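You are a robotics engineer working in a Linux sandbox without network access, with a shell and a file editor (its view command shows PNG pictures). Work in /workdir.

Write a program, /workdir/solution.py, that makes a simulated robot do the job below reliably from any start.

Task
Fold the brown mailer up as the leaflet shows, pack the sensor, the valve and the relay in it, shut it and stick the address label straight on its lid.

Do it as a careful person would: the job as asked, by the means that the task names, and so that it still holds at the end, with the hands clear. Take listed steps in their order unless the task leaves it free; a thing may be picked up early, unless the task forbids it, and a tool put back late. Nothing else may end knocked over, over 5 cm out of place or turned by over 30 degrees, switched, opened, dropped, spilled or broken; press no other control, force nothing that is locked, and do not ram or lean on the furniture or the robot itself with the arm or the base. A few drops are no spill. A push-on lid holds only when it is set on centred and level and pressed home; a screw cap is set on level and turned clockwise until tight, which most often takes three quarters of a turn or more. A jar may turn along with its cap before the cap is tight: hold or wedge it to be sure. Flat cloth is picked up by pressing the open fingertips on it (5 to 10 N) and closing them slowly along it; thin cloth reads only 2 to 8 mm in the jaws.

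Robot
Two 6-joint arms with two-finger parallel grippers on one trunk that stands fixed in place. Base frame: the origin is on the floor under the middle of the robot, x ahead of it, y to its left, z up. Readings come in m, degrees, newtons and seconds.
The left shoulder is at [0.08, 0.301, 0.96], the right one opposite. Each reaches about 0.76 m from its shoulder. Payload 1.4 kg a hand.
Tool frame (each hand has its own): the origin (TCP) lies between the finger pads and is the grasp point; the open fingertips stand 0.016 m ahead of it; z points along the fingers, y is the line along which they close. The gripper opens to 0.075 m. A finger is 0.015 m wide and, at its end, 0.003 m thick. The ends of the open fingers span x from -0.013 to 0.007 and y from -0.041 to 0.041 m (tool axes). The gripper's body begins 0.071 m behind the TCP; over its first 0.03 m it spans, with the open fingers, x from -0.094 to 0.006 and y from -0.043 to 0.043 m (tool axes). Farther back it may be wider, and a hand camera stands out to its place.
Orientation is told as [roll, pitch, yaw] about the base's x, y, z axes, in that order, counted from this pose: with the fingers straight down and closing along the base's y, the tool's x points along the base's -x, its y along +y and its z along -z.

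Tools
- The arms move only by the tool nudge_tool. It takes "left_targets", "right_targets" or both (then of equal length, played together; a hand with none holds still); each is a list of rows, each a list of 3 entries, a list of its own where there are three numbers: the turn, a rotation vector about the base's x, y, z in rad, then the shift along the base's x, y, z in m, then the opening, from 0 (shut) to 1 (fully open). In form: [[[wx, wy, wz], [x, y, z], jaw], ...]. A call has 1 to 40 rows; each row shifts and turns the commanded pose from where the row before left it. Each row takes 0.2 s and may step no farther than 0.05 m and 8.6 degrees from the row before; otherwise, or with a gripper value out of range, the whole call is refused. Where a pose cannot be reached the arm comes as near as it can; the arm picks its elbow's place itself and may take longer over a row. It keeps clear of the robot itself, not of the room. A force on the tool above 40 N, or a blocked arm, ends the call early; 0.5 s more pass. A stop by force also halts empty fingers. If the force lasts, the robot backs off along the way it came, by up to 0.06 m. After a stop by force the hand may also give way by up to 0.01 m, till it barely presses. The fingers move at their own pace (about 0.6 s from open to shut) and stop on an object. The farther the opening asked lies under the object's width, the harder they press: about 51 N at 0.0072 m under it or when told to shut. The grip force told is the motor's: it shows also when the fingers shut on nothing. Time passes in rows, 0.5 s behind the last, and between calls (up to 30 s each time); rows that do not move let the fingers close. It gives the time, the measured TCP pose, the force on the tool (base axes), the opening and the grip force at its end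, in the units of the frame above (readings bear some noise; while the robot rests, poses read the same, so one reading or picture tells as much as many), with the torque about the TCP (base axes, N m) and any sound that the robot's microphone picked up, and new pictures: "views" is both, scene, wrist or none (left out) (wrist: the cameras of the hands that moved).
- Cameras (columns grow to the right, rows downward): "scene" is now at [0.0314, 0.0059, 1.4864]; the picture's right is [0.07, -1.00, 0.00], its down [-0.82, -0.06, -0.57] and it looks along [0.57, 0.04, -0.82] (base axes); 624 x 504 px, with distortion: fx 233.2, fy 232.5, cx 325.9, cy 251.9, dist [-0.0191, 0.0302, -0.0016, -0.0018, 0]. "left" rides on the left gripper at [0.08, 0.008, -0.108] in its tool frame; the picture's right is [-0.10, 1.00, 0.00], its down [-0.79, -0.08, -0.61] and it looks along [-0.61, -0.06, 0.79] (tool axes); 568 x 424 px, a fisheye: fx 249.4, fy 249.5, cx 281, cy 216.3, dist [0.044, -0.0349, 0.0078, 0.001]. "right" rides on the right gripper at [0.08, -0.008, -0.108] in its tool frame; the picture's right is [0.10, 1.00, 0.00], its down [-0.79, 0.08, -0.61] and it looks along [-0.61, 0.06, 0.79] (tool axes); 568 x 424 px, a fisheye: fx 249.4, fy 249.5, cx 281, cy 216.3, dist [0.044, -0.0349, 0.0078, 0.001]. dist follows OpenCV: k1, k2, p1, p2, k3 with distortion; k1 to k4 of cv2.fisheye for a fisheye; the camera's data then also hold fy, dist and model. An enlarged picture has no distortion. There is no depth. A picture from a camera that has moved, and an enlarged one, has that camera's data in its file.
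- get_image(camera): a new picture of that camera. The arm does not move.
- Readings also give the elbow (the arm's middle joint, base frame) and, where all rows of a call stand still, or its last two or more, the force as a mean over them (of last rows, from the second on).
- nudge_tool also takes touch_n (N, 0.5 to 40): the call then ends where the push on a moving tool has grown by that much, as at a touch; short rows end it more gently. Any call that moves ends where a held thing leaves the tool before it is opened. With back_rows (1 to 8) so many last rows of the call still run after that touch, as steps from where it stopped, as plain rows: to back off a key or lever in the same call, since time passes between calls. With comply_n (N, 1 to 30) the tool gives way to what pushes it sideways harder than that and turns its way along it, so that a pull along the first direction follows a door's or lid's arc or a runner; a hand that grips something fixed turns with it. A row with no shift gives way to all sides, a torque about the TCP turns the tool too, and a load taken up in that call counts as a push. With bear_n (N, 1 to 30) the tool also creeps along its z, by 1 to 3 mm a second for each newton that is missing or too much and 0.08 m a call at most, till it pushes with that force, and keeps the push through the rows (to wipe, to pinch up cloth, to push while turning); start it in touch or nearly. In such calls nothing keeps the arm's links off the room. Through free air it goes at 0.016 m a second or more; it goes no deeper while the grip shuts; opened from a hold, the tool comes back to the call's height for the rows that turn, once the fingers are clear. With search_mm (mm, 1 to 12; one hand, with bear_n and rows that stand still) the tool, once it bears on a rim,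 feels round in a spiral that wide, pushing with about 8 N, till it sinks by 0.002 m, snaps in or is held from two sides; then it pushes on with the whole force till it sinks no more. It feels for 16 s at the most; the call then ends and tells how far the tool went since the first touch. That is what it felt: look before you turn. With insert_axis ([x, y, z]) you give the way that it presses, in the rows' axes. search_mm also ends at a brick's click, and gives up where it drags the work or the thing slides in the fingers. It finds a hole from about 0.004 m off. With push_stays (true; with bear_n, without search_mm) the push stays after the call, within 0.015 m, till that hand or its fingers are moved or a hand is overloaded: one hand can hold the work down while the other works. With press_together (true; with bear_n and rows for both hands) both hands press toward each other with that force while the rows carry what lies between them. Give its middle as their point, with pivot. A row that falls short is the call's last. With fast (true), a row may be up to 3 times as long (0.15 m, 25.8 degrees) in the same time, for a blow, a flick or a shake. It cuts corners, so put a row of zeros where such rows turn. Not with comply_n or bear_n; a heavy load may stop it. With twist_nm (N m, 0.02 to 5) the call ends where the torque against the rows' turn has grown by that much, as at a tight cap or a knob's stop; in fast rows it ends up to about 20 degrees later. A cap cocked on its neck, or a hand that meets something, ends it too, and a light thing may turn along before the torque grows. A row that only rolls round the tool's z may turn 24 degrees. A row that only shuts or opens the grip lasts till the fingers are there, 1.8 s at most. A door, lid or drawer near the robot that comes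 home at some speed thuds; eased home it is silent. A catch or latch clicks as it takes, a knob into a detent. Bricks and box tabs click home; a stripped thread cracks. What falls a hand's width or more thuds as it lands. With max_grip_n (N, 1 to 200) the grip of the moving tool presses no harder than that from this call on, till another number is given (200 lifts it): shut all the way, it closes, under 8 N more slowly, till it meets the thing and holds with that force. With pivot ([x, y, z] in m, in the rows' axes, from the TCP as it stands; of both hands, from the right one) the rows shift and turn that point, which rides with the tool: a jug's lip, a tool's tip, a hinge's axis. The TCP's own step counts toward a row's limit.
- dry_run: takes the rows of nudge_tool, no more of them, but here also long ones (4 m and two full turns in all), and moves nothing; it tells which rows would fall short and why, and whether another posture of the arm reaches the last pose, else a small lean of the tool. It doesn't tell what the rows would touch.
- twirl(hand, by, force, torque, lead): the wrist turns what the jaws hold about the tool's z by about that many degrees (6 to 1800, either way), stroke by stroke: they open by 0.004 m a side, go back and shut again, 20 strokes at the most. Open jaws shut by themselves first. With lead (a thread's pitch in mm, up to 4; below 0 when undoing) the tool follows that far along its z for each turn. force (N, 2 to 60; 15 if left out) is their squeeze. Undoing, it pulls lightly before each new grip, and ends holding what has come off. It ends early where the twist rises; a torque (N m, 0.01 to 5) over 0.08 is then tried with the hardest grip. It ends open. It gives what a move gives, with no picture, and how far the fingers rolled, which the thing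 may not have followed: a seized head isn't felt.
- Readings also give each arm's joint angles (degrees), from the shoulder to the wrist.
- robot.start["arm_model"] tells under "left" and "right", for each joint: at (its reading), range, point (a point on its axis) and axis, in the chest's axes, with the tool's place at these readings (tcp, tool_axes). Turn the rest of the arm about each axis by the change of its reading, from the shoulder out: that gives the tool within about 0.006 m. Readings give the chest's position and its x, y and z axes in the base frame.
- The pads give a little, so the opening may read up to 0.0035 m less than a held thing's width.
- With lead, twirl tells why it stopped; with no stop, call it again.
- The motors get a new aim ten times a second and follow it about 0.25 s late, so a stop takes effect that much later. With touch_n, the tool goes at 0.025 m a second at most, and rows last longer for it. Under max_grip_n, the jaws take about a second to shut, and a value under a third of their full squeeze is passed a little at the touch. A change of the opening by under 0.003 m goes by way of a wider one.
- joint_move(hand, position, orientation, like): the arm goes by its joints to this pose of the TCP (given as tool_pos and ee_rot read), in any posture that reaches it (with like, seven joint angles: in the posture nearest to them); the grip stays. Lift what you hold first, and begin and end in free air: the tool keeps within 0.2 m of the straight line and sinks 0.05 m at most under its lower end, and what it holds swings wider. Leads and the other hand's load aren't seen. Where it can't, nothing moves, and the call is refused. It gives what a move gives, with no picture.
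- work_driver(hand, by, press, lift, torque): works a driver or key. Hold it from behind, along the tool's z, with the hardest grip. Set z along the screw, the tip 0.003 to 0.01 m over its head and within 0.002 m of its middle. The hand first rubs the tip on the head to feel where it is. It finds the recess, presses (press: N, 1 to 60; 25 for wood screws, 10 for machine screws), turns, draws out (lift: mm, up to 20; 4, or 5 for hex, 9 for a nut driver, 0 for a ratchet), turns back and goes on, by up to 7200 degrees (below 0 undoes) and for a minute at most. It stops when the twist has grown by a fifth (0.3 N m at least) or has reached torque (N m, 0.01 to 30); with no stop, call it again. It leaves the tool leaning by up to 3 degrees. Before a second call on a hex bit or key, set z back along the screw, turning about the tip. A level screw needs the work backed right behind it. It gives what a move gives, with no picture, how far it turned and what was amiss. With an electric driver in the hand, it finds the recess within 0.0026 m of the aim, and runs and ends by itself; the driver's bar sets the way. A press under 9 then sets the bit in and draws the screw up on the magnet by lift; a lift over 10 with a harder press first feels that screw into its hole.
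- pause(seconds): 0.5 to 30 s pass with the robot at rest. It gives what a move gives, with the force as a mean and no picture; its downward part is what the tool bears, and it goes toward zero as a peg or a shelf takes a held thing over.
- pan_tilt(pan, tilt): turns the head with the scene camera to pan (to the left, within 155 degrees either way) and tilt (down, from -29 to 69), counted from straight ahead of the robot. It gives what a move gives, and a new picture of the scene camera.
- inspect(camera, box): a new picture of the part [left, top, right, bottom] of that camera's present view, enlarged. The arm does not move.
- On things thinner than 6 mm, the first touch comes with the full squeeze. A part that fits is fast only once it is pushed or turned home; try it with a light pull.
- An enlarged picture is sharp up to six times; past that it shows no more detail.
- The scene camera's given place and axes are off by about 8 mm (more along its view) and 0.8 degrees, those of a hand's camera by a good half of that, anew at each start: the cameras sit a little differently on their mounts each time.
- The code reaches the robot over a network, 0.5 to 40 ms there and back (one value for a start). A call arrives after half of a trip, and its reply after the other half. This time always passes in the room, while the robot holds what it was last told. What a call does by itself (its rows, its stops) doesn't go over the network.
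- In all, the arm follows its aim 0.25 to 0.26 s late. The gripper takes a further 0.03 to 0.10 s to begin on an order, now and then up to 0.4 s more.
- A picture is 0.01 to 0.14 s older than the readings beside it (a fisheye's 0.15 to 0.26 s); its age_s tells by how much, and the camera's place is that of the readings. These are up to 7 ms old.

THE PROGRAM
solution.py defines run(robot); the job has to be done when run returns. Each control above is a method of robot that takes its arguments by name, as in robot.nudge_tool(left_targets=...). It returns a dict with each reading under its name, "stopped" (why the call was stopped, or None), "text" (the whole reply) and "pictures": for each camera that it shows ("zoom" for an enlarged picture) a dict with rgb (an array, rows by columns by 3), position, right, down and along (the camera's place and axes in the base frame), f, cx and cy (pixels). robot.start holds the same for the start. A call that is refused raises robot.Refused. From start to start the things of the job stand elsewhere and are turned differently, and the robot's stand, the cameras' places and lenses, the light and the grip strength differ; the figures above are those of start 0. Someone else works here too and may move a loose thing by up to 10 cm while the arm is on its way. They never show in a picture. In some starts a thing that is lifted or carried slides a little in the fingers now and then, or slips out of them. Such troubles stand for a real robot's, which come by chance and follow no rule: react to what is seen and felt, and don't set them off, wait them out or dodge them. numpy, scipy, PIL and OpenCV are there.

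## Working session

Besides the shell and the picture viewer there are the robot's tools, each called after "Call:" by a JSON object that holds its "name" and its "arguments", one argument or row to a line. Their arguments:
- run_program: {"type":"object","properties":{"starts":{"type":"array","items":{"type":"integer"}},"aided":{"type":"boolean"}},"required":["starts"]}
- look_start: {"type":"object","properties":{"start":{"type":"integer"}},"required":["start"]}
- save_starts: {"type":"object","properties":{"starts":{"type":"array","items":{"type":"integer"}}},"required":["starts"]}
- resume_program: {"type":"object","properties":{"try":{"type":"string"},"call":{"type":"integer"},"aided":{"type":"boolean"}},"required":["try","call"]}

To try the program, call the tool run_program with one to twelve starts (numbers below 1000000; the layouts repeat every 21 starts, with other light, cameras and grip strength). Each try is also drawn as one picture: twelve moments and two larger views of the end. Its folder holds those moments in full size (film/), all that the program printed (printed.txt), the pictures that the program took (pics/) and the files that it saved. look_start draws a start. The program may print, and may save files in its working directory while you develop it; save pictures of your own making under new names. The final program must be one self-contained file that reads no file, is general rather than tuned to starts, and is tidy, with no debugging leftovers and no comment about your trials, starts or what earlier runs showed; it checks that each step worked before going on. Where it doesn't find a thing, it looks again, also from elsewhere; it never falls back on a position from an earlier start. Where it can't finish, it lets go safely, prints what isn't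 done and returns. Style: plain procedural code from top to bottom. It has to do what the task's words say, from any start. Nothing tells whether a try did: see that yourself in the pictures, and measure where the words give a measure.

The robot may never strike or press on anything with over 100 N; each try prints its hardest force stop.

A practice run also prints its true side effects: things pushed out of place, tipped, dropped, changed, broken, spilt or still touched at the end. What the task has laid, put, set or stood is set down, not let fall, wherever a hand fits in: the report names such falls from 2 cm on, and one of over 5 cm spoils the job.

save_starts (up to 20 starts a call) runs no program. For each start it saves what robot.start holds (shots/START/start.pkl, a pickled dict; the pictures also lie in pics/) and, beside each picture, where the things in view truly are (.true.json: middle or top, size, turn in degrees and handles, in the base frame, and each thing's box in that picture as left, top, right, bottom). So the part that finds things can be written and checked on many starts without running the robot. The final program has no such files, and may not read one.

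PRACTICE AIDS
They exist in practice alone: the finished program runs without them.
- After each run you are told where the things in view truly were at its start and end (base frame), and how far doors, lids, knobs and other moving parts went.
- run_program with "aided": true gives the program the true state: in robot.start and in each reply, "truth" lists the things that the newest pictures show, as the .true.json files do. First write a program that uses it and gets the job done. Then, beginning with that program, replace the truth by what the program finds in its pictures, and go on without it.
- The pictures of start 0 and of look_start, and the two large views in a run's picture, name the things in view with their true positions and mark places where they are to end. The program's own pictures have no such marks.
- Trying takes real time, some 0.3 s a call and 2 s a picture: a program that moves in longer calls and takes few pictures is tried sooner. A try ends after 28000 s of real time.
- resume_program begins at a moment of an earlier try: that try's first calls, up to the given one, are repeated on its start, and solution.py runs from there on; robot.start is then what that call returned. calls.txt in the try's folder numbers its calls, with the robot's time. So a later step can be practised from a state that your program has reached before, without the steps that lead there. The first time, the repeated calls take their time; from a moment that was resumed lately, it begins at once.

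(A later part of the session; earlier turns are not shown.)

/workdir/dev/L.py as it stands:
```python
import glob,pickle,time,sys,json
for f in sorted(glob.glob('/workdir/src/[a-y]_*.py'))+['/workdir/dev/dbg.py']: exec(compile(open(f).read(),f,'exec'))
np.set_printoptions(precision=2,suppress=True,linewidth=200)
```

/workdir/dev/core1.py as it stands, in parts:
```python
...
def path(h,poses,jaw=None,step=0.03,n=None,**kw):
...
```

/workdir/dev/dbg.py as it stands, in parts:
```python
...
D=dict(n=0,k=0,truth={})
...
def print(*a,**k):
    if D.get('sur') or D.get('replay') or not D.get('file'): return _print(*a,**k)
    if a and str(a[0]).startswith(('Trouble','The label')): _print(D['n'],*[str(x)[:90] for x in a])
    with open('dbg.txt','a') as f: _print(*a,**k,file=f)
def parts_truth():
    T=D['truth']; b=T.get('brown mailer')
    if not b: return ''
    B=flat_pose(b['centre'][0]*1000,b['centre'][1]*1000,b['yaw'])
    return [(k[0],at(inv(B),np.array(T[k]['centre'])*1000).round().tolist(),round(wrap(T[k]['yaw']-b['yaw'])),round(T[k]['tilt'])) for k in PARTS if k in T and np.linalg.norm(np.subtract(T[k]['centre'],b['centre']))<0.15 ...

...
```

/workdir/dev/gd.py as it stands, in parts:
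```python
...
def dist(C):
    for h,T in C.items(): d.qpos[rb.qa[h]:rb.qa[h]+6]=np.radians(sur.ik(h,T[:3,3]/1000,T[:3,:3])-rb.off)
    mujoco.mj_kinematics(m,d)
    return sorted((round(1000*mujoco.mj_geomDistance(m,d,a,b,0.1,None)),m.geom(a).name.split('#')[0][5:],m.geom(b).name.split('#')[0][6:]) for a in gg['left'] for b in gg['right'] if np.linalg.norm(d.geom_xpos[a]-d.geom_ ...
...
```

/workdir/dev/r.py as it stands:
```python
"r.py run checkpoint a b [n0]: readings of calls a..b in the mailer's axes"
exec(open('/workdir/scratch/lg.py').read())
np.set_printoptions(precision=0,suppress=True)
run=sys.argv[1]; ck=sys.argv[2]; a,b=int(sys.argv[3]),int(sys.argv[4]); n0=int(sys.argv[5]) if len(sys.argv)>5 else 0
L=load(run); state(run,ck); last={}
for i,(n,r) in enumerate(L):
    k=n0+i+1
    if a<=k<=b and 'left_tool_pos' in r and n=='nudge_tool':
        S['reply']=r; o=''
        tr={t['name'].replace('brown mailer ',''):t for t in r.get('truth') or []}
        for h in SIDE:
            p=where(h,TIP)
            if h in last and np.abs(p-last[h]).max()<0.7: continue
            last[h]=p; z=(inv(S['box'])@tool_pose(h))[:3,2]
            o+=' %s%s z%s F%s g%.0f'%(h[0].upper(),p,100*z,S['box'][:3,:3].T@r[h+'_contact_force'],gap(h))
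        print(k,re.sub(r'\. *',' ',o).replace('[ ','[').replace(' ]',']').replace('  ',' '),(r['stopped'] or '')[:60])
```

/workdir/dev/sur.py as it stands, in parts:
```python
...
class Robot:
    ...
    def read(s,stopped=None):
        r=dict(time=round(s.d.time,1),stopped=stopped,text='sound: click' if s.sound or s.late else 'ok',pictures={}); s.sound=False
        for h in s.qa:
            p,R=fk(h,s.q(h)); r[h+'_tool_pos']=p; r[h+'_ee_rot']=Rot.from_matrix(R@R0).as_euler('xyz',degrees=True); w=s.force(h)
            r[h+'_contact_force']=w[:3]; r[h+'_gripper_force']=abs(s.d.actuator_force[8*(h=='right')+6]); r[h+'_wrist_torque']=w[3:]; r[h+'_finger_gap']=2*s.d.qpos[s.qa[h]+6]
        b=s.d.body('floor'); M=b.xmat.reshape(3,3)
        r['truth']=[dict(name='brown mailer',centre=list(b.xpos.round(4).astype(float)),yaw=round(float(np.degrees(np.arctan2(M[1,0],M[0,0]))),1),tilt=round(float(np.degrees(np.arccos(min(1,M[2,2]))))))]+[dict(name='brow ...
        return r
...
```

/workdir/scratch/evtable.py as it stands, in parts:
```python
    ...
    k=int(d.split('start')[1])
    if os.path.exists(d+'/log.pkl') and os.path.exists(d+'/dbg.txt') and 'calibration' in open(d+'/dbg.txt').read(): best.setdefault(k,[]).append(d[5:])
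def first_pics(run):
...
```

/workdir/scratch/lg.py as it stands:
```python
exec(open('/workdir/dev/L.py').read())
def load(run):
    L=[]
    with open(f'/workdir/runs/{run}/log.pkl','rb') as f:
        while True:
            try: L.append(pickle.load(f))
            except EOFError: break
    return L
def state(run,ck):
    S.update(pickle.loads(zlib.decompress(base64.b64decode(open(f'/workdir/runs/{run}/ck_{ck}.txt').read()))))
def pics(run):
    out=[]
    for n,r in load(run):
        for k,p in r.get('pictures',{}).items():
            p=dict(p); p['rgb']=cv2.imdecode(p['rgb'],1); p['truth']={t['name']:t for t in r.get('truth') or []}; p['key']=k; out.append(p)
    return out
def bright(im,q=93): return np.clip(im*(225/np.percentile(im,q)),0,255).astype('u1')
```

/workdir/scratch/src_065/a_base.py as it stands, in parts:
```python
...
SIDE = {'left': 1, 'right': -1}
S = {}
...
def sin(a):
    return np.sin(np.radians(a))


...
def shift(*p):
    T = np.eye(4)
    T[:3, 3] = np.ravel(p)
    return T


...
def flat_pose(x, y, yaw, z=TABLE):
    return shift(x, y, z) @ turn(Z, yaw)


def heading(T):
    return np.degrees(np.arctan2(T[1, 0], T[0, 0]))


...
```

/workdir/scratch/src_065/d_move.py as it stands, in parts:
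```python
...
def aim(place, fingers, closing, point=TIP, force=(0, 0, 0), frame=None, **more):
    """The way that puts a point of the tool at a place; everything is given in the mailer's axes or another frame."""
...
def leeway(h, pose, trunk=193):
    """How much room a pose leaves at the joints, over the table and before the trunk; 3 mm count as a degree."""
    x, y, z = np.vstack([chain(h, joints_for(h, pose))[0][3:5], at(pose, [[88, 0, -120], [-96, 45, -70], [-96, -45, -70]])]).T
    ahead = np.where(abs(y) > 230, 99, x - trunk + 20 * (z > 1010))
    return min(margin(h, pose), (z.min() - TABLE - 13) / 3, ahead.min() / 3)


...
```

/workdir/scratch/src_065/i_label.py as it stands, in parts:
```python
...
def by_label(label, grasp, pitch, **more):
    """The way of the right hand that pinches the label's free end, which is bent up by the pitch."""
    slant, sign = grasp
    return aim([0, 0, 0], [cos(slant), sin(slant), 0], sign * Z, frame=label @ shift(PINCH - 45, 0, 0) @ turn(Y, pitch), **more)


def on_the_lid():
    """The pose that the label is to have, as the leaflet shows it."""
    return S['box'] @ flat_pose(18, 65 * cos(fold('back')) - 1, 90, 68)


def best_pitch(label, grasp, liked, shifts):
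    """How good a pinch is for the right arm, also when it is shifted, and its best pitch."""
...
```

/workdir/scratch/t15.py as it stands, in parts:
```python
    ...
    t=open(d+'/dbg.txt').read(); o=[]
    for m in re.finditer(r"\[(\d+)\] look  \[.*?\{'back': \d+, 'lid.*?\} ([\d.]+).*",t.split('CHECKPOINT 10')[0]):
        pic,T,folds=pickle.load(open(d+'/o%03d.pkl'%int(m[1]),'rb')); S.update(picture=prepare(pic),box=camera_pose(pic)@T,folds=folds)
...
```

View /workdir/scratch/m.png

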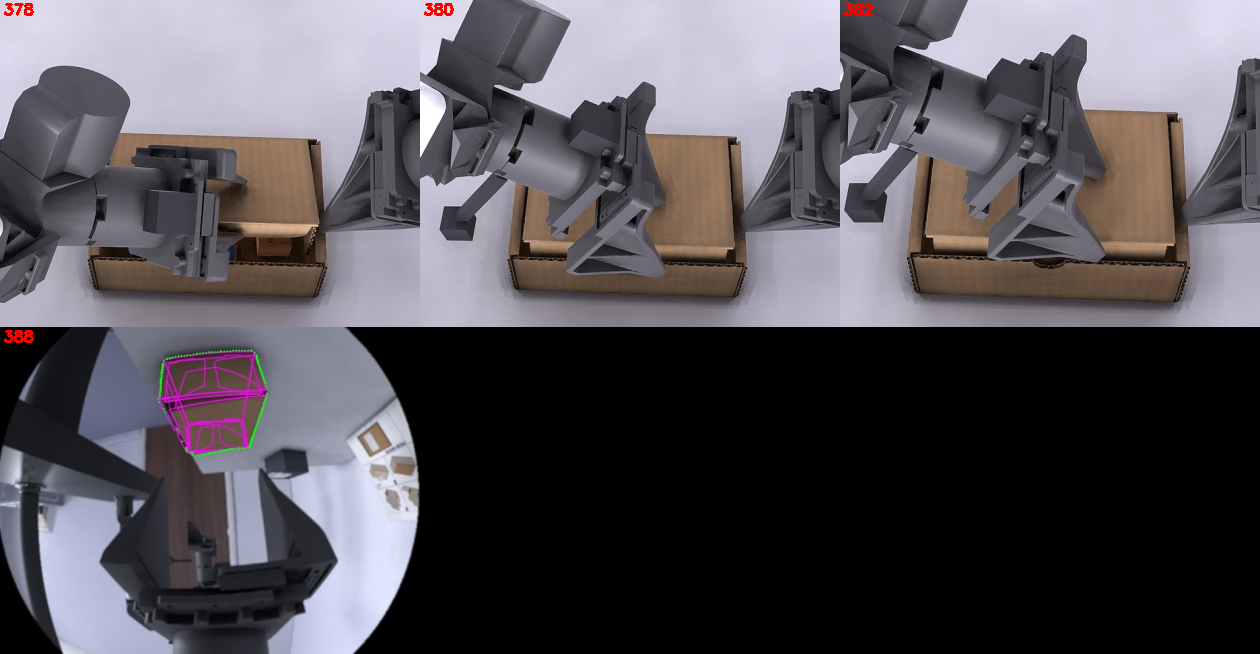

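```bash
cd /workdir; cat > dev/slid.py <<'E'
"slid.py prefix: where the packed parts lie in the box, whenever that changes"
exec(open('/workdir/scratch/lg.py').read())
for d in sorted(glob.glob('runs/%s*'%sys.argv[1])):
    try: t=open(d+'/dbg.txt').read()
    except: continue
    ck={int(b):int(a) for a,b in re.findall(r'CHECKPOINT (\d+) call (\d+)',t)}
    n0=int(re.search(r'\[(\d+)\]',t)[1]) if 'calibration' not in t else 0
    last=None; o=[]
    for k,(n,r) in enumerate(load(d[5:])):
        if r.get('truth'):
            D['truth']={t['name'].replace('brown mailer ',''):t for t in r['truth']}
            p=parts_truth()
            if p and len(p)==3 and max(abs(x[1][0]) for x in p)<85:
                v=np.array([x[1][:2] for x in p])
                if last is None or abs(v-last).max()>3.5:
                    last=v; o.append('%d(s%d t%d):%s'%(k+1,max([s for c,s in ck.items() if c<k+1]+[0])+1,D['truth']['brown mailer']['tilt'],' '.join('%d,%d'%tuple(a) for a in v)))
    if o: print(d[5:],' | '.join(o[-5:]))
E
python3 dev/slid.py 065;  python3 dev/slid.py 064; python3 dev/r.py 065_start13 15 307 334
```

```text
065_start10 318(s14 t0):-54,-3 55,4 0,3 | 319(s14 t0):-54,-3 55,4 -5,0 | 320(s14 t0):-54,-3 55,4 0,6 | 335(s16 t0):-53,-7 55,3 2,7 | 382(s19 t0):-52,-11 55,3 1,4
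065_start13 296(s14 t0):-52,-1 54,8 -4,0 | 297(s14 t0):-52,-1 54,8 0,4 | 298(s14 t0):-52,-1 54,8 4,8 | 310(s16 t0):-50,-10 56,2 4,1 | 374(s20 t0):-51,-14 57,-2 3,-3
065_start15 416(s14 t0):-54,-1 51,7 -2,-1 | 417(s14 t0):-54,-1 51,7 -6,-4 | 419(s14 t0):-54,-1 51,7 -1,-5 | 432(s16 t0):-55,-5 52,3 1,-10
065_start16 288(s14 t0):-57,-4 55,-1 0,2 | 290(s14 t0):-57,-4 55,-1 0,6 | 304(s16 t0):-56,-9 55,-4 1,4
065_start18 281(s14 t0):-53,0 51,4 3,-4 | 282(s14 t0):-53,0 51,4 -5,-5 | 283(s14 t0):-53,0 51,4 -1,-1
065_start3 335(s14 t0):-55,2 54,6 -1,-3 | 336(s14 t0):-55,2 54,6 -5,-4 | 337(s14 t0):-55,2 54,6 3,5 | 339(s14 t0):-55,2 54,6 -1,4 | 352(s16 t0):-54,-3 54,3 1,0
065_start6 339(s14 t0):-51,-1 53,2 3,-12 | 340(s14 t0):-51,-1 53,2 -1,-13 | 341(s14 t0):-51,-1 53,2 1,-7 | 356(s16 t0):-53,-5 50,-6 -1,-11
065_start8 304(s14 t0):-54,3 55,14 0,-10 | 306(s14 t0):-54,3 55,14 0,-4 | 320(s16 t0):-53,-1 56,11 3,-8
064_start0 258(s14 t0):-58,-4 52,-7 -2,-2 | 261(s14 t0):-58,-4 52,-7 -4,2 | 263(s14 t0):-58,-4 52,-7 -10,2 | 265(s14 t0):-58,-4 52,-7 4,7 | 325(s19 t0):-59,-7 52,-9 0,5
064_start10 575(s14 t0):-51,6 57,9 1,7 | 576(s14 t0):-51,6 57,9 -4,6 | 577(s14 t0):-51,6 57,9 -1,11
064_start12 308(s14 t0):-55,4 49,10 -10,-6 | 310(s14 t0):-55,4 49,10 4,-3 | 311(s14 t0):-55,4 49,10 0,-6 | 314(s14 t0):-55,4 57,11 2,-4 | 326(s16 t0):-55,0 57,7 3,-7
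064_start13 296(s14 t0):-54,8 58,13 8,9 | 297(s14 t0):-54,8 58,13 1,7 | 298(s14 t0):-54,8 58,13 3,11 | 311(s16 t0):-53,3 58,12 0,11
064_start14 311(s14 t0):-55,3 54,7 -1,-4 | 312(s14 t0):-55,3 54,7 -6,-3 | 313(s14 t0):-55,3 54,7 -1,4 | 327(s16 t0):-55,1 53,3 -2,4
064_start2 329(s14 t0):-54,5 59,15 2,6 | 332(s14 t0):-54,5 59,15 1,11 | 333(s14 t0):-54,5 59,15 2,15 | 346(s16 t0):-54,0 59,10 2,12
064_start3 321(s14 t0):-54,6 54,15 2,1 | 322(s14 t0):-54,6 54,15 -2,-1 | 324(s14 t0):-54,6 54,15 1,4 | 338(s16 t0):-53,1 55,13 1,3
064_start4 366(s14 t0):-54,5 55,3 -4,8 | 368(s14 t0):-54,5 55,3 -3,12 | 386(s16 t0):-53,1 55,1 -3,12 | 434(s19 t0):-55,3 51,0 -3,12
064_start5 327(s14 t0):-55,14 57,8 2,1 | 328(s14 t0):-55,14 57,8 -2,1 | 329(s14 t0):-55,14 57,8 0,5 | 365(s18 t1):-54,11 58,4 1,3
064_start7 281(s14 t0):-47,0 55,-1 5,4 | 282(s14 t0):-47,0 55,-1 1,3 | 283(s14 t0):-47,0 55,-1 4,7 | 285(s14 t0):-47,0 55,-1 4,11 | 299(s16 t0):-48,-3 54,-7 3,7
307  L[-155 58 156] z[84 22 -50] F[-0 -1 1] g56 R[158 59 154] z[-83 22 -51] F[1 2 0] g56 
308  L[-115 55 135] z[84 22 -50] F[-1 0 1] g56 R[114 57 137] z[-84 22 -50] F[0 0 1] g56 
309  L[-115 63 137] z[84 24 -49] F[-0 -2 1] g56 R[114 60 137] z[-84 23 -49] F[1 1 0] g56 
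310  L[-114 65 138] z[84 25 -49] F[-1 -4 2] g2 R[113 60 137] z[-84 23 -49] F[2 2 1] g2 
311  L[-104 49 141] z[50 69 -52] F[-0 1 1] g2 R[80 36 139] z[ 6 84 -54] F[-1 -1 2] g2 
312  L[-103 49 141] z[50 69 -52] F[-0 -0 1] g2 R[102 46 138] z[-49 69 -52] F[1 -2 3] g2 
313  L[-124 15 169] z[51 70 -51] F[1 2 0] g30 R[130 11 166] z[-50 69 -52] F[-1 1 0] g30 
314  L[-434 -149 201] z[ 0 -1 -100] F[2 -2 -2] g75 R[366 -149 198] z[ -1 -2 -100] F[-2 -2 -2] g74 
315  
317  L[-126 65 122] z[93 -4 -36] F[-1 1 -1] g40 R[29 -62 76] z[-40 -1 -92] F[-0 0 1] g30 
318  L[-117 68 120] z[93 -3 -36] F[-0 3 0] g40 R[28 -59 38] z[-40 0 -92] F[-0 0 18] g2 
319  L[-101 56 117] z[93 -5 -35] F[-1 3 -2] g49 R[28 -59 38] z[-40 0 -92] F[1 -0 17] g2 
320  L[-87 55 120] z[94 -6 -35] F[-1 2 -2] g53 
321  L[-78 59 125] z[94 -6 -34] F[-1 0 -1] g51 R[27 -60 38] z[-40 0 -92] F[3 0 20] g2 
322  L[-68 60 127] z[94 -6 -33] F[-2 -2 0] g43 
323  L[-56 64 128] z[94 -7 -33] F[-2 -4 0] g33 
324  L[-57 77 127] z[95 -7 -32] F[2 -6 2] g7 R[28 -59 38] z[-40 1 -92] F[1 0 20] g2 
325  L[-159 60 143] z[94 -2 -35] F[-0 -3 0] g69 
326  L[-160 57 142] z[94 -3 -35] F[1 -4 -0] g69 R[24 -53 132] z[-42 2 -91] F[0 -1 -1] g30 
327  L[-431 -146 204] z[ 1 0 -100] F[-0 2 0] g75 R[367 -147 202] z[ -0 -1 -100] F[0 2 0] g75 
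328  L[-433 -150 204] z[ 0 -1 -100] F[-0 2 2] g75 
330  L[-36 -63 80] z[40 -1 -92] F[0 -0 1] g30 R[124 62 118] z[-93 -4 -36] F[2 3 -2] g38 
331  L[-35 -62 39] z[40 -0 -92] F[-0 1 19] g3 R[114 65 116] z[-93 -2 -36] F[1 4 -2] g38 
332  R[101 55 117] z[-94 -4 -35] F[2 3 -1] g48 
333  L[-33 -62 39] z[41 -0 -91] F[-2 0 19] g3 R[85 57 121] z[-94 -5 -35] F[3 3 -1] g53 
334  R[74 59 123] z[-94 -5 -34] F[2 3 -1] g51 
```

```bash
cd /workdir; for f in runs/06[3-5]_start*/dbg.txt; do grep -A1 '\] lid [0-9]' $f | grep look | sed -E 's/[LR](front|back)ear=[0-9]+ //g; s/[LR](outer|walltop|inner|lidwing)=[0-9]+ //g; s/ +/ /g' | cut -c1-170 | sed "s/^/${f:5:11}/"; done; cat src/i_label.py
```

```text
064_start12[404] look left [-3.2 3.9 0. ] [-0.2 -0.2 -1. -0. 0.2 -0.2] 0.92 | lid=98 tuckflap=81 front=84 back=84 box[-0. -2. 1.] y-0 t0
064_start12[446] look left [-3.9 3.1 0.1] [-0.2 -0.2 -0.3 -0.1 0.1 -0.2] 0.95 | lid=98 tuckflap=81 front=84 back=84 box[-1. -3. 1.] y-0 t0
064_start13[389] look left [ 1. 9.3 -3.4] [-0.6 0.1 1.8 -0.4 0.2 0. ] 0.82 | lid=70 tuckflap=98 front=90 back=85 box[1. 4. 1.] y-4 t0
064_start13[399] look left [ 0.1 -1.9 -0.4] [ 0.1 -0. 0.6 -0.1 -0.1 0.2] 0.74 | lid=70 tuckflap=98 back=85 front=90 box[ 0. -5. 1.] y1 t0
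064_start13[427] look left [-2.4 -0.3 -0.2] [ 0. -0.2 0.7 -0.2 -0.1 0.1] 0.73 | lid=69 tuckflap=96 front=88 back=84 box[ 0. -5. 1.] y1 t0
064_start13[437] look left [ 1. -0.4 0.1] [0.8 1.5 6. 0.4 0. 0.4] 0.81 | lid=69 tuckflap=96 back=84 front=88 box[ 0. -5. 1.] y1 t0
064_start13[465] look left [ 0.4 -0.4 0.1] [ 0.7 0.6 4.8 -0.3 0.2 -0. ] 0.85 | lid=72 tuckflap=95 front=87 back=84 box[-1. -5. 1.] y1 t0
064_start14[403] look left [-1.9 4.8 -2.5] [-0.3 -0.1 0.4 -0.2 0. 0.1] 0.83 | lid=86 tuckflap=92 front=90 back=86 box[-1. 6. 1.] y-3 t0
064_start14[413] look left [-0.6 -1.3 -0.2] [ 0.1 -0. 0.5 -0.1 -0.2 0.1] 0.85 | lid=86 tuckflap=92 front=90 back=86 box[-1. 1. 1.] y-0 t0
064_start14[429] look left [-2.9 -0.2 0. ] [ 0. -0.2 0. -0. -0.1 -0. ] 0.84 | lid=89 tuckflap=90 front=90 back=86 box[-1. 1. 1.] y-0 t0
064_start14[471] look left [-1.8 -2.4 0.5] [ 0.1 -0.1 0.5 -0.2 -0.1 0.1] 0.86 | lid=94 tuckflap=85 front=90 back=86 box[-0. 0. 1.] y-0 t0
065_start10[413] look left [-4. 1.6 1.1] [-0.1 -0.2 1.3 -0.3 0.1 -0.3] 0.92 | lid=98 tuckflap=81 back=84 front=84 box[-3. 3. 1.] y3 t0
065_start10[460] look left [-1.5 1.5 0.4] [-0.1 -0.1 1.2 -0.3 0.1 -0.2] 0.89 | lid=98 tuckflap=81 back=84 front=84 box[-0. 2. 1.] y2 t0
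065_start13[388] look left [-3.3 -0.1 -0.2] [-0. -0.2 1.5 -0.4 -0.2 0. ] 0.83 | lid=88 tuckflap=90 front=90 back=85 box[-2. -5. 1.] y0 t0
065_start13[435] look left [ 0.3 -2.6 -1.9] [ 0.2 0. 1.7 -0.3 -0.1 0.5] 0.99 | lid=86 tuckflap=93 front=90 back=88 box[ 1. -9. 1.] y-3 t0
065_start15[512] look left [-0.2 0.4 -0.9] [-0. -0. 0.9 -0.2 -0. 0.1] 0.89 | lid=96 back=86 tuckflap=83 front=90 box[-0. 5. 1.] y-2 t0
065_start15[541] look left [ 1.8 -2.3 0. ] [ 0.2 0.1 0.5 -0.2 -0.1 0.1] 0.89 | lid=96 back=86 tuckflap=83 front=90 box[-1. 3. 1.] y-0 t0
065_start15[553] look left [ 1.5 -2.5 0. ] [ 0.2 0.1 0.4 -0.2 -0.1 0.2] 0.91 | lid=96 tuckflap=83 front=90 back=86 box[-1. 2. 1.] y-0 t0
065_start16[382] look left [-2.7 -1.5 1.1] [ 0.1 -0.2 -0.4 -0.2 -0.1 -0.1] 0.96 | lid=98 tuckflap=81 front=84 back=84 box[ 2. -5. 1.] y1 t0
065_start16[428] look left [-1.9 -0.4 -0.3] [ 0. -0.1 -0.2 -0.1 0. 0.1] 0.99 | lid=98 tuckflap=81 front=84 back=84 box[ 3. -3. 1.] y-1 t0
065_start18[380] look left [-2.2 3.1 0. ] [-0.2 -0.1 -0.1 -0.1 0.2 -0.2] 0.95 | lid=98 tuckflap=81 front=86 back=84 box[ 4. -2. 1.] y-0 t0
065_start18[428] look left [-0.7 2. -0.1] [-0.1 -0. 0.1 -0.1 0.2 -0.1] 0.97 | lid=98 tuckflap=81 front=86 back=84 box[ 5. -2. 1.] y-0 t0
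# ---------------------------------------------------------------- the label
# Its own axes: the origin is its middle, x runs from its free end toward the feeder, z up.

FEEDER = 75.0  # its height
PINCH = 15  # how much of the label goes between the fingers
DROOP = 11  # how far its other end then hangs down


def best_places(score, count):
    """The highest peaks of a stack of score maps, as (score, map, row, column)."""
    top, peaks = score.max(0), []
    for _ in range(count):
        i, j = np.unravel_index(top.argmax(), top.shape)
        peaks.append((top[i, j], score[:, i, j].argmax(), i, j))
        cv2.circle(top, (int(j), int(i)), 15, -9, -1)
    return peaks


def label_guesses(pic):
    """Places where a pale oblong lies on a dark block."""
    grey = from_above(pic, scene_camera(pic), pic['rgb'].astype(np.float32).mean(2), FEEDER)
    grey = np.clip(grey / np.median(grey[60:160, 130:330]), 0.5, 0.9)
    x, y = np.mgrid[-105:106:3, -105:106:3]
    yaws, score = range(-60, 61, 6), []
    for yaw in yaws:
        u, v = x * cos(yaw) + y * sin(yaw), abs(y * cos(yaw) - x * sin(yaw))
        pale, dark = (abs(u) < 43) & (v < 28), (u > -10) & (u < 75) & (v < 54) & ((u > 49) | (v > 34))
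        score.append(cv2.filter2D(grey, -1, pale / pale.sum() - dark / dark.sum()))
    guesses = [flat_pose(100 + 3 * i, -700 + 3 * j, yaws[k], TABLE + FEEDER) for s, k, i, j in best_places(np.array(score), 12) if s > 0.2]
    return [guess for guess in guesses if on_table(guess[:3, 3], 0)][:2]


def fit_label(pic, camera, guess, least, loose=0.1):
    """The pose of a label, where at least that share of its pale rim shows, or None; it lies loose mm off its plane."""
    t = np.linspace(-0.9, 0.9, 20)[:, None]
    sides = ((45 * X, 30 * Y), (-45 * X, 30 * Y), (30 * Y, 45 * X), (-30 * Y, 45 * X))
    rim, out = np.vstack([a + t * b for a, b in sides]), np.vstack([unit(a) + 0 * t for a, _ in sides])
    eye = (inv(guess) @ camera)[:3, 3]
    normal = out + Z * np.sum(out * (rim - eye), 1, keepdims=True) / eye[2]
    J = np.c_[normal, np.radians(np.cross(rim, normal))]
    grey = np.log(pic['rgb'].astype(np.float32).mean(2) + 10)
    v, spread = np.zeros(6), np.array([20, 20, loose, loose / 4, loose / 4, 20])
    for reach in (14, 9, 5, 3, 2, 2):
        steps = np.arange(-reach - 1, reach + 1.1, 0.25)
        line = sample(grey, project(pic, at(inv(camera) @ guess @ twist(v), rim[:, None] + steps[:, None] * out[:, None])))
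        fall = (line[:, :-8] - line[:, 8:]).clip(0) * (line[:, :-8] > np.percentile(line, 75) - 0.3)
        fall *= np.minimum.accumulate(line[:, ::-1] < line.max(1, keepdims=True) - 0.1, 1)[:, ::-1][:, 8:] + 0.5
        steps = steps[4:-4]
        weight = (fall - 0.6 * fall.max(1, keepdims=True)).clip(0) * (abs(steps - steps[fall.argmax(1), None]) < 2)
        offset, good = weight @ steps / (weight.sum(1) + 1e-9), fall.max(1) > 0.18
        step = np.zeros(6)
        for width in reach * np.array([1, 0.5, 0.33, 0.33]):
            trust = good / (1 + ((offset - J @ step) / width) ** 2) / (4 * width) ** 2
            step = np.linalg.solve(J.T @ (J * trust[:, None]) + np.diag(spread ** -2), J.T @ (trust * offset) - v / spread ** 2)
        v = v + step
    fitting = good & (abs(offset - J @ step) < 1.2)
    debug('label', (guess @ twist(v))[:3, 3], round(heading(guess @ twist(v)), 1), v, fitting.sum())
    return guess @ twist(v) if fitting.mean() > least else None


def find_label():
    travel(right=[aside('right')])
    for pan, tilt in ((0, 58), (-25, 55), (-40, 48)):
        S['view'] = prepare(dict(call('pan_tilt', pan=pan, tilt=tilt)['pictures']['scene']))
        for guess in label_guesses(S['view']):
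            pic = enlarged(guess[:3, 3], 130)
            label = fit_label(pic, scene_camera(pic), guess, 0.55)
            if label is not None:
                return label
    raise Failed('the label is not to be seen')


def by_label(label, grasp, pitch, **more):
    """The way of the right hand that pinches the label's free end, which is bent up by the pitch."""
    slant, sign = grasp
    return aim([0, 0, 0], [cos(slant), sin(slant), 0], sign * Z, frame=label @ shift(PINCH - 45, 0, 0) @ turn(Y, pitch), **more)


def on_the_lid():
    """The pose that the label is to have, as the leaflet shows it."""
    return S['box'] @ flat_pose(18, 65 * cos(fold('back')) - 1, 90, 68)


def best_pitch(label, grasp, liked, shifts):
    """How good a pinch is for the right arm, also when it is shifted, and its best pitch."""
    def merit(pitch):
        poses = [by_label(label @ shift(p), grasp, pitch)['pose'] for p in shifts]
        x, y, z = at(inv(S['box']) @ poses[0], HAND).T
        blocked = np.any((abs(x) < 110) & (abs(y) < 85) & (z < 85) & (np.linalg.norm(HAND, axis=1) > 50))
        return 5 * min(8, *[leeway('right', pose, 165) for pose in poses]) - 100 * blocked - abs(pitch - liked) / 2

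    return max((merit(pitch), pitch) for pitch in range(24, 55, 3))


def plan_pinch(label):
    """The grasp with which the label can be both taken and laid, and the pitch at either end."""
    plans = []
    for grasp in ((slant, sign) for sign in (1, -1) for slant in range(-25, 26, 5)):
        first = best_pitch(label, grasp, 24, ((0, 0, 0), (-40, 0, 75), (14, 0, 90)))
        last = best_pitch(on_the_lid(), grasp, 39, ((0, 0, 12), (-30, 0, 14), (20, 0, 70)))
        plans.append((first[0] + last[0] - abs(grasp[0]) / 2, grasp, first[1], last[1]))
    debug('pinch', max(plans))
    return max(plans)[1:]


def take_label():
    """Pinches the label's free end and peels it off the feeder."""
    label = find_label()
    grasp, pitch, later = plan_pinch(label)
    over = by_label(label @ shift(-40, 0, 75), grasp, pitch, jaw=48)
    travel(right=[parked('right'), over])
    seen = fit_label(picture('right'), hand_camera('right'), label, 0.45, 5)
    if seen is None:
        require(np.linalg.norm((find_label() - label)[:2, 3]) < 6, 'the label has moved')
        travel(right=[parked('right'), over])
    else:
        label = flat_pose(*seen[:2, 3], heading(seen), seen[2, 3])
    w = by_label(label, grasp, pitch)
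    approach('right', [backed(w, 45), backed(w, 25)])
    for short in (0, 6, 12):
        w = by_label(label @ shift(-short, 0, 0), grasp, pitch, jaw=48)
        move(step=8, right=[w])
        settle('right', close=2, tries=2)
        move(rest=2, right=[{**w, 'jaw': 0}])
        rep('right')
        if gap('right') < 1.3:
            break
        move(rest=2, right=[w])
    else:
        raise Failed('the fingers shut on the feeder')
    x, y, _ = at(inv(label) @ tool_pose('right'), TIP)
    move(step=6, right=[by_label(label @ shift(x, 0, z), grasp, pitch) for x, z in ((2, 15), (7, 32), (14, 50), (14, 90))])
    travel(right=[{**over, 'jaw': 0}])
    require(fit_label(picture('right'), hand_camera('right'), label, 0.45, 5) is None, 'the label has stayed on the feeder')
    S['pinch'] = grasp, later, x + 45, y


def lay_label():
    """Sets the label's far edge on the lid, and lays the label down from there."""
    grasp, pitch, depth, across = S['pinch']
    free = 90 - depth
    look(moved=8, needed=False)
    lid = on_the_lid()

    def held(height, above=0):
        along = depth - PINCH + free - np.sqrt(free ** 2 - height ** 2)
        return by_label(lid @ shift(along, across, height + above), grasp, pitch)

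    hanging = pitch + np.degrees(DROOP / free)
    touch = free * sin(hanging)
    travel(right=[held(touch, 45)], left=[aim([-120, 45, 200], 0.55 * X - Z, Y, jaw=OPEN)])
    approach('right', [shifted(held(touch, 34), [10, -8, 0]), held(touch, 14)])
    rep('right')
    if look('left', 3, needed=False) > 0.4:
        label = on_the_lid() @ shift(0, 0, 14) @ turn(Y, hanging, 45 * X)
        seen = fit_label(S['picture'], hand_camera('left'), label, 0.3, 4)
        debug('in hand', None if seen is None else S['box'][:3, :3].T @ (at(seen, 45 * X) - at(label, 45 * X)), (on_the_lid() - lid)[:3, 3], label_truth())
        if seen is not None:
            lid = shift((at(label, 45 * X) - at(seen, 45 * X)).clip(-12, 12) * [1, 1, 0]) @ lid
            move(step=4, right=[held(touch, 14)])
    S['left']['local'] = np.zeros(6)
    last = held(12)
    move(step=4, right=[held(touch, 4)] + [held(height) for height in np.linspace(touch, 12, 5)])
    S['pinch'] = None
    rep('right'); peek('laid', c=(0, 0, 68), half=130)
    hold = aim([24, 2, 0], [0, -sin(40), -cos(40)], X, [6, 0, 16], -8 * Z, on_the_lid(), jaw=0)
    travel(left=[shifted(idle(hold, 70), -40 * X, jaw=0), idle(hold, 15)])
    move(step=6, left=[idle(hold), hold])
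    move(step=4, right=[{**last, 'jaw': 10}] * 2 + [shifted(last, -12 * Y)])
    move(step=5, right=[shifted(last, [0, -30, 2]), shifted(last, [10, -35, 50])])
    lift(30, left=0)


def press_label():
    """Presses the label on with both fingertips, from its middle outward, and measures how it lies."""
    def tips(x, jaw, up=0, force=0):
        return aim([x, 0, 1 + up], 0.35 * X - Z, Y, force=-force * Z, frame=on_the_lid(), jaw=jaw)

    hold = on_rim('left')
    travel(left=[idle(hold, 30), idle(hold, 10)])
    move(step=8, left=[idle(hold), hold])
    travel(right=[tips(0, 20, 60), tips(0, 20, 10)])
    settle('right', close=1.5)
    spots = [(x, jaw) for jaw in (20, 50) for x in (0, 13, 26, 38, -13, -26, -38)]
    move(step=15, right=[tips(*spot, *dab) for spot in spots for dab in ((8, 0), (0, 0), (0, 7), (0, 0), (8, 0))])
    lift(left=0, right=50)
    see_lid()
    pic = enlarged(on_the_lid()[:3, 3], 130)
    label = fit_label(pic, scene_camera(pic), on_the_lid(), 0.5)
    peek('end', c=(0, 0, 68), half=130); debug(label_truth())
    require(label is not None, 'the label is not to be seen on the lid')
    off = inv(on_the_lid()) @ label
    print('The label lies %.0f mm and %.1f degrees off its place.' % (np.linalg.norm(off[:2, 3]), abs(heading(off))))
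    require(lid_angle() > SHUT, 'the lid has opened')

sed: -e expression #1, char 16: unknown option to 's'
sed: -e expression #1, char 16: unknown option to 's'
sed: -e expression #1, char 16: unknown option to 's'
sed: -e expression #1, char 16: unknown option to 's'
sed: -e expression #1, char 16: unknown option to 's'
sed: -e expression #1, char 16: unknown option to 's'
sed: -e expression #1, char 16: unknown option to 's'
sed: -e expression #1, char 16: unknown option to 's'
sed: -e expression #1, char 16: unknown option to 's'
sed: -e expression #1, char 16: unknown option to 's'
sed: -e expression #1, char 16: unknown option to 's'
sed: -e expression #1, char 16: unknown option to 's'
```

```bash
cd /workdir; sed -n '/done: shutting/,$p' runs/065_start15/dbg.txt | grep -v '^  File\|^    \|Traceback' | sed -E 's/[LR](front|back)ear=[0-9]+ //g; s/[LR](outer|walltop|inner|lidwing)=[0-9]+ //g; s/ +/ /g' | cut -c1-330 | head -24; python3 - <<'E'
exec(open('/workdir/scratch/lg.py').read())
for k in (3,6,8,10,13,15,16,18):
    o=[]
    for c in ('15','16','17','18','19','20'):
        state('065_start%d'%k,c); o.append('%d,%d,%d'%(*S['box'][:2,3],heading(S['box'])))
    print(k,*o)
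E
```

```text
 done: shutting the lid
[517] label [ 586.6 -461.3 815. ] 26.6 [-2.7 0.1 0. -0. -0. -3.4] 80 | box[-1. 3. 1.] y-0 t0
[517] pinch (np.float64(67.20747707063637), (-20, -1), 24, 39) | box[-1. 3. 1.] y-0 t0
[520] label [ 585.9 -466.6 818.5] 27.0 [-2.9 -4.4 3.5 -0.3 -0.7 0.4] 73 | box[-1. 3. 1.] y-0 t0
[526] r at [440.4 209.1 85.1] miss [0.2 1.2 6.7] rot [ 1.6 -0.4 -0.3] F [ 1.1 -1.1 2.4] gap 0.4 grip 54
[530] label [ 583.6 -461.3 818.4] 27.4 [ 0.3 5.7 -0.1 -0. -0. 0.3] 5 | box[-1. 3. 1.] y-0 t0
CHECKPOINT 21 call 530 t 1042.5
 done: taking the label
[531] look [-0. -0. 0.] {} 0.81 | box[-1. 3. 1.] y-0 t0
 ! 532 ['right hand out of reach, approached as far as the arm can: row 24 (row 24: the arm would meet the other arm; short by 0.018 m and 3.0 degrees)']
 ! 533 ['left hand out of reach, approached as far as the arm can: row 1 (row 1: the arm would meet the other arm; short by 0.023 m and 5.0 degrees)', 'right hand out of reach, approached as far as the arm can: row 1 (row 1: the arm would meet the other arm; short by 0.03 m and 4.0 degrees)', 'stopped in row 1 (left hand): the a
<run_path>.Failed: a move ended short: stopped in row 1 (left hand): the arm was blocked (arm near the other arm); the commanded pose is now the measured one
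 | lid=96 back=86 tuckflap=83 front=90 box[-1. 3. 1.] y-0 t0
Trouble: a move ended short: stopped in row 1 (left hand): the arm was blocked (arm near the other arm); the commanded pose is now the measured one
[536] look [-0. 0. 0.] {'lid': 89} 0.81 | lid=96 front=90 tuckflap=83 box[-1. 3. 1.] y-0 t0
[539] lid 88.0 | lid=96 back=86 tuckflap=83 front=90 box[-1. 3. 1.] y-0 t0
[541] look left [ 1.8 -2.3 0. ] [ 0.2 0.1 0.5 -0.2 -0.1 0.1] 0.89 | lid=96 back=86 tuckflap=83 front=90 box[-1. 3. 1.] y-0 t0
[543] look [-1.8 2.5 -0. ] {} 0.81 | lid=96 front=90 tuckflap=83 box[-2. 5. 1.] y-0 t0
[544] look [-0. 0. 0.] {} 0.8 | lid=96 front=90 tuckflap=83 box[-1. 2. 1.] y-0 t0
 ! 545 ['left hand out of reach, approached as far as the arm can: row 15 (row 15: the arm would meet the other arm; short by 0.023 m and 5.0 degrees)', 'right hand out of reach, approached as far as the arm can: row 15 (row 15: the arm would meet the other arm; short by 0.024 m and 4.0 degrees)', 'stopped in row 15 (left hand):
<run_path>.Failed: a move ended short: stopped in row 15 (left hand): the arm was blocked (arm near the other arm); the commanded pose is now the measured one
 | lid=96 back=86 tuckflap=83 front=90 box[-1. 2. 1.] y-0 t0
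Trouble: a move ended short: stopped in row 15 (left hand): the arm was blocked (arm near the other arm); the commanded pose is now the measured one
[548] look [ 0. 0. -0.] {'lid': 89} 0.8 | lid=96 front=90 tuckflap=83 box[-1. 2. 1.] y-0 t0
3 414,-32,-89 417,-29,-92 413,-28,-91 408,-29,-92 394,-21,-89 394,-20,-88
6 414,-28,-90 417,-27,-93 412,-26,-93 409,-26,-93 400,-19,-92 400,-19,-92
8 409,-29,-90 415,-27,-91 412,-24,-89 410,-26,-90 402,-21,-87 406,-21,-90
10 427,-33,-90 430,-30,-92 427,-29,-92 422,-31,-93 406,-23,-90 406,-21,-90
13 413,-34,-90 419,-32,-91 417,-31,-90 412,-32,-91 400,-21,-92 401,-20,-92
15 415,-24,-90 418,-25,-90 416,-25,-90 419,-27,-92 409,-15,-96 411,-16,-97
16 415,0,-89 419,1,-90 414,3,-88 406,1,-88 396,6,-87 394,8,-86
18 416,-22,-90 416,-22,-89 414,-22,-89 408,-23,-89 392,-15,-89 392,-15,-89
```

```bash
cd /workdir; cat dev/gd.py; cat dev/km.py | head -50; grep -h "pinch (np\|in hand\|The label" runs/065_start*/dbg.txt | sed -E 's/\|.*//; s/np.float64//g' | cut -c1-170
```

```text
"python3 dev/gd.py run... : replays a run with its own solution.py, and tells the modelled distance between the commanded arms, step by step"
import sys,os,pickle,cv2,numpy as np; sys.path.insert(0,'/workdir/dev')
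import sur,mujoco
rb=sur.Robot(); m,d=rb.m,rb.d
gg={h:[g for g in range(m.ngeom) if m.geom_contype[g]==c and m.geom(g).name.split('#')[0].split()[-1] not in('tip','finger')] for h,c in(('left',2),('right',4))}
def dist(C):
    for h,T in C.items(): d.qpos[rb.qa[h]:rb.qa[h]+6]=np.radians(sur.ik(h,T[:3,3]/1000,T[:3,:3])-rb.off)
    return sorted((round(1000*mujoco.mj_geomDistance(m,d,a,b,0.1,None)),m.geom(a).name.split('#')[0][5:],m.geom(b).name.split('#')[0][6:]) for a in gg['left'] for b in gg['right'] if np.linalg.norm(d.geom_xpos[a]-d.geom_xpos[b])<m.geom_rbound[a]+m.geom_rbound[b]+0.06) or [(99,'','')]
def replay(run,hook):
    G={}; exec(open(f'/workdir/runs/{run}/solution.py').read(),G); L=[]; f=open(f'/workdir/runs/{run}/log.pkl','rb')
    while True:
        try: n,r=pickle.load(f)
        except EOFError: break
        for p in r['pictures'].values(): p['rgb']=cv2.imdecode(p['rgb'],1)
        L.append((n,r))
    class R:
        start=pickle.load(open('/workdir/shots/%d/start.pkl'%(int(run.split('start')[1])),'rb')); i=0; Refused=KeyError
        def __getattr__(s,name):
            def f(**k):
                s.i+=1; hook(G,s.i,name,k,L[s.i-1][1]); return L[s.i-1][1]
            return f
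    G['D']['replay']=True; G['_print']=lambda *a,**k:0; G['_ov']=lambda *a:np.zeros((2,2,3),'u1'); os.makedirs('/workdir/scratch/rp',exist_ok=True); os.chdir('/workdir/scratch/rp'); G['run'](R()); return G
if __name__=='__main__':
  for run in sys.argv[1:]:
    best={}
    def hook(G,i,name,k,r):
        if name!='nudge_tool': return
        S=G['S']; C={h:S[h]['command'] for h in('left','right')}; fn=[x.name for x in __import__('traceback').extract_stack() if x.filename=='<string>'][2:3]
        for j in range(len(next(v for kk,v in k.items() if kk.endswith('targets')))):
            for h in C:
                if h+'_targets' in k: w,p,_=k[h+'_targets'][j]; C[h]=G['shift'](np.array(p)*1000)@G['turn'](w,np.degrees(np.linalg.norm(w)),C[h][:3,3])@C[h]
            D=[x for x in dist(C) if x[0]!=0][:2]
            if 'other arm' in r['text'] and j<2: print(run,'FAIL call',i,'row',j+1,D)
            if D and D[0][0]<best.get(fn[0],(45,))[0]: best[fn[0]]=(*D[0],i)
    replay(run,hook); print(run,best)
"kinematic margins of the late steps"
exec(open('/workdir/scratch/lg.py').read())
REC={}; ST=['']
def note(h,w):
    q=joints_for(h,w['pose']); m=margin(h,w['pose']); k=(ST[0],h[0])
    o=np.vstack([chain(h,q)[0][3:5], at(w['pose'],[[88,0,-120],[-96,45,-70],[-96,-45,-70]])])
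    bx=min([x-(205 if z<1010 else 185) for x,y,z in o if abs(y)<230]+[99])
    r=REC.setdefault(k,[99,None,99,999])
    if m<r[0]: r[0]=round(m); r[1]=q.round().astype(int).tolist()
    r[2]=min(r[2],round(bx)); r[3]=min(r[3],round(o[:,2].min()-TABLE))
def move(step=30,rest=0,options=None,**ways):
    for h,ws in ways.items():
        for w in ws:
            for v in between(h,S[h]['way'],w,step): note(h,v)
            S[h]['way']=w; S[h]['jaw']=S[h]['jaw'] if w['jaw'] is None else w['jaw']
    return 'click'
def settle(*a,**k): pass
def look(*a,**k): return 0
def peek(*a,**k): pass
def rep(*a,**k): pass
def debug(*a,**k): pass
def miss(h): return np.zeros(3)
def gap(h): return 2
def do(f,*a):
    ST[0]=f.__name__; return f(*a)
def show():
    for k,r in REC.items():
        if r[0]<6 or r[2]<0 or r[3]<20: print('   ',k,r)
    REC.clear()
if __name__=='__main__':
  for bx,by in((412,15),(430,15),(430,-45),(412,-45),(425,80)):
    state('062_start1','packing'); S['left']['offsets']*=0; S['right']['offsets']*=0
    S['box']=flat_pose(bx,by,-90); print(bx,by)
    do(turn_wings); do(flatten_wing,'left'); do(flatten_wing,'right'); hold=do(hold_rim); do(turn_tuck,hold); do(tip_lid,hold); do(tuck_in,hold); do(press_lid,hold); ST[0]='see'; travel(left=[aim([-125,0,170],X-Z,Y)]); park(); S['pinch']=((0,-1),39,18,0); do(lay_label); park(); S['pinch']=((20,1),30,18,0); do(lay_label)
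    show()
[418] pinch ((80.0), (0, -1), 24, 39) 
[436] in hand [-0.3  6.  -3.3] [0.8 1.6 0. ] (array([ 21.9,  24.3, 106. ]), -1.0, 46) 
The label lies 6 mm and 0.5 degrees off its place.
[393] pinch ((80.0), (0, -1), 24, 39) 
[411] in hand [-7.   4.2 -0.2] [-0.6  1.5  0. ] (array([ 16.3,  21.6, 110. ]), 0.0, 46) 
The label lies 7 mm and 0.0 degrees off its place.
[517] pinch ((67.20747707063637), (-20, -1), 24, 39) 
[387] pinch ((71.0), (0, -1), 39, 42) 
[404] in hand [-6.5  7.9 -8. ] [-0.1 -0.2  0. ] (array([  6.8,  33.7, 102. ]), 2.0, 50) 
The label lies 9 mm and 2.1 degrees off its place.
[385] pinch ((33.17185525802628), (20, 1), 33, 36) 
[404] in hand [-6.8  4.7 -0.8] [-0.1  1.4  0. ] (array([ 10.,  23., 113.]), 2.0, 45) 
The label lies 3 mm and 1.6 degrees off its place.
[437] pinch ((45.290419772133404), (25, 1), 24, 36) 
[454] in hand [-0.9  5.3 -0.8] [-1.4  0.1  0. ] (array([ 19.4,  22.7, 112. ]), 1.0, 43) 
The label lies 6 mm and 0.7 degrees off its place.
[440] pinch ((80.0), (0, -1), 24, 39) 
[457] in hand [ 0.6  7.2 -5.7] [-0.1 -0.4  0. ] (array([ 21.1,  24.8, 106. ]), 0.0, 46) 
The label lies 6 mm and 0.1 degrees off its place.
[402] pinch ((21.34449648715176), (15, 1), 30, 30) 
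[421] in hand [-2.   6.6 -4.9] [-0.4  0.2  0. ] (array([ 17.,  19., 105.]), 2.0, 38) 
The label lies 6 mm and 1.7 degrees off its place.
```

```bash
cd /workdir; for k in 3 6 8 10 13 16 18; do echo -n "$k "; grep -h "in hand\|^\[[0-9]*\] (array" runs/065_start$k/dbg.txt | sed -E 's/\|.*//; s/np.float64//g; s/ +/ /g' | tr '\n' ' '; echo; done; cat > scratch/t.py <<'E'
import sys; sys.path.insert(0,'/workdir/dev')
exec(open('/workdir/scratch/lg.py').read())
import gd
state('065_start15','21')
for h in SIDE: S[h]['offsets']*=0
def held(grasp,pitch,up):
    free=75; touch=free*sin(pitch+8); along=free-np.sqrt(free**2-touch**2)
    return by_label(on_the_lid()@shift(along,0,touch+up),grasp,pitch)['pose']
for name,view in (('now',lambda:aim([-120,45,200],0.55*X-Z,Y)),('b',lambda:aim([-160,45,200],0.8*X-Z,Y)),('c',lambda:aim([-150,60,190],0.8*X-0.1*Y-Z,Y)),('d',lambda:aim([-150,80,190],0.8*X-0.25*Y-Z,Y))):
    print(name)
    for grasp in ((-25,-1),(-10,-1),(0,-1),(25,-1),(-25,1),(0,1),(25,1)):
        o=[]
        for bx,by,yaw in ((411,-16,-97),(395,-20,-90),(395,10,-85),(395,10,-95),(400,-40,-95)):
            S['box']=flat_pose(bx,by,yaw); m,p=best_pitch(on_the_lid(),grasp,39,((0,0,12),(-30,0,14),(20,0,70)))
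            o.append('%4d'%min([x[0] for u in (14,45) for x in gd.dist({'left':view()['pose'],'right':held(grasp,p,u)}) if x[0]!=0]+[99]) +'(%3d)'%m)
        print('  ',grasp,*o,round(leeway('left',view()['pose'])))
E
python3 scratch/t.py
```

```text
3 [454] in hand [-0.9 5.3 -0.8] [-1.4 0.1 0. ] (array([ 19.4, 22.7, 112. ]), 1.0, 43)  [482] (array([22. , 2.6, 65. ]), 1.0, 2)  
6 [457] in hand [ 0.6 7.2 -5.7] [-0.1 -0.4 0. ] (array([ 21.1, 24.8, 106. ]), 0.0, 46)  [485] (array([23.7, 7.8, 66. ]), 0.0, 2)  
8 [421] in hand [-2. 6.6 -4.9] [-0.4 0.2 0. ] (array([ 17., 19., 105.]), 2.0, 38)  [449] (array([23., -0., 68.]), 2.0, 0)  
10 [436] in hand [-0.3 6. -3.3] [0.8 1.6 0. ] (array([ 21.9, 24.3, 106. ]), -1.0, 46)  [464] (array([24.2, 5.2, 66. ]), -2.0, 2)  
13 [411] in hand [-7. 4.2 -0.2] [-0.6 1.5 0. ] (array([ 16.3, 21.6, 110. ]), 0.0, 46)  [439] (array([22.7, 4. , 75. ]), 0.0, 7)  
16 [404] in hand [-6.5 7.9 -8. ] [-0.1 -0.2 0. ] (array([ 6.8, 33.7, 102. ]), 2.0, 50)  [432] (array([11.7, 13.4, 66. ]), 2.0, 2)  
18 [404] in hand [-6.8 4.7 -0.8] [-0.1 1.4 0. ] (array([ 10., 23., 113.]), 2.0, 45)  [432] (array([17., 3., 65.]), 1.0, 2)  
now
   (-25, -1)   53(-60)   44(-60)   41(-60)   54(-60)   49(-60) 18
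   (-10, -1)   57( 40)   57( 40)   57( 40)   57( 40)   57( 40) 18
   (0, -1)   63( 40)   56( 38)   48( 37)   63( 40)   63( 40) 18
   (25, -1)   66( 37)   58( 35)   58( 35)   58( 35)   58( 35) 18
   (-25, 1)   19(-267)   15(-226)   14(-201)   21(-278)   16(-249) 18
   (0, 1)   99(-116)   99(-59)   99(-31)   99(-134)   99(-91) 18
   (25, 1)   99(  1)   99( 15)   99( 31)   99( -8)   99(  3) 18
b
   (-25, -1)   57(-60)   50(-60)   47(-60)   59(-60)   54(-60) 20
   (-10, -1)   74( 40)   69( 40)   68( 40)   76( 40)   71( 40) 20
   (0, -1)   99( 40)   99( 38)   72( 37)   99( 40)   99( 40) 20
   (25, -1)   99( 37)   99( 35)   99( 35)   99( 35)   99( 35) 20
   (-25, 1)   54(-267)   57(-226)   56(-201)   54(-278)   55(-249) 20
   (0, 1)   99(-116)   99(-59)   99(-31)   99(-134)   99(-91) 20
   (25, 1)   99(  1)   99( 15)   99( 31)   99( -8)   99(  3) 20
c
   (-25, -1)   75(-60)   68(-60)   64(-60)   77(-60)   72(-60) 11
   (-10, -1)   89( 40)   89( 40)   89( 40)   89( 40)   89( 40) 11
   (0, -1)   99( 40)   99( 38)   99( 37)   99( 40)   99( 40) 11
   (25, -1)   99( 37)   99( 35)   99( 35)   99( 35)   99( 35) 11
   (-25, 1)   61(-267)   63(-226)   63(-201)   62(-278)   62(-249) 11
   (0, 1)   99(-116)   99(-59)   99(-31)   99(-134)   99(-91) 11
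   (25, 1)   99(  1)   99( 15)   99( 31)   99( -8)   99(  3) 11
d
   (-25, -1)   44(-60)   99(-60)   94(-60)   53(-60)   55(-60) -18
   (-10, -1)   63( 40)   99( 40)   99( 40)   61( 40)   82( 40) -18
   (0, -1)   95( 40)   99( 38)   99( 37)   91( 40)   99( 40) -18
   (25, -1)   99( 37)   99( 35)   99( 35)   99( 35)   99( 35) -18
   (-25, 1)   69(-267)   89(-226)   89(-201)   89(-278)   82(-249) -18
   (0, 1)   99(-116)   99(-59)   99(-31)   99(-134)   99(-91) -18
   (25, 1)   99(  1)   99( 15)   99( 31)   99( -8)   99(  3) -18
```

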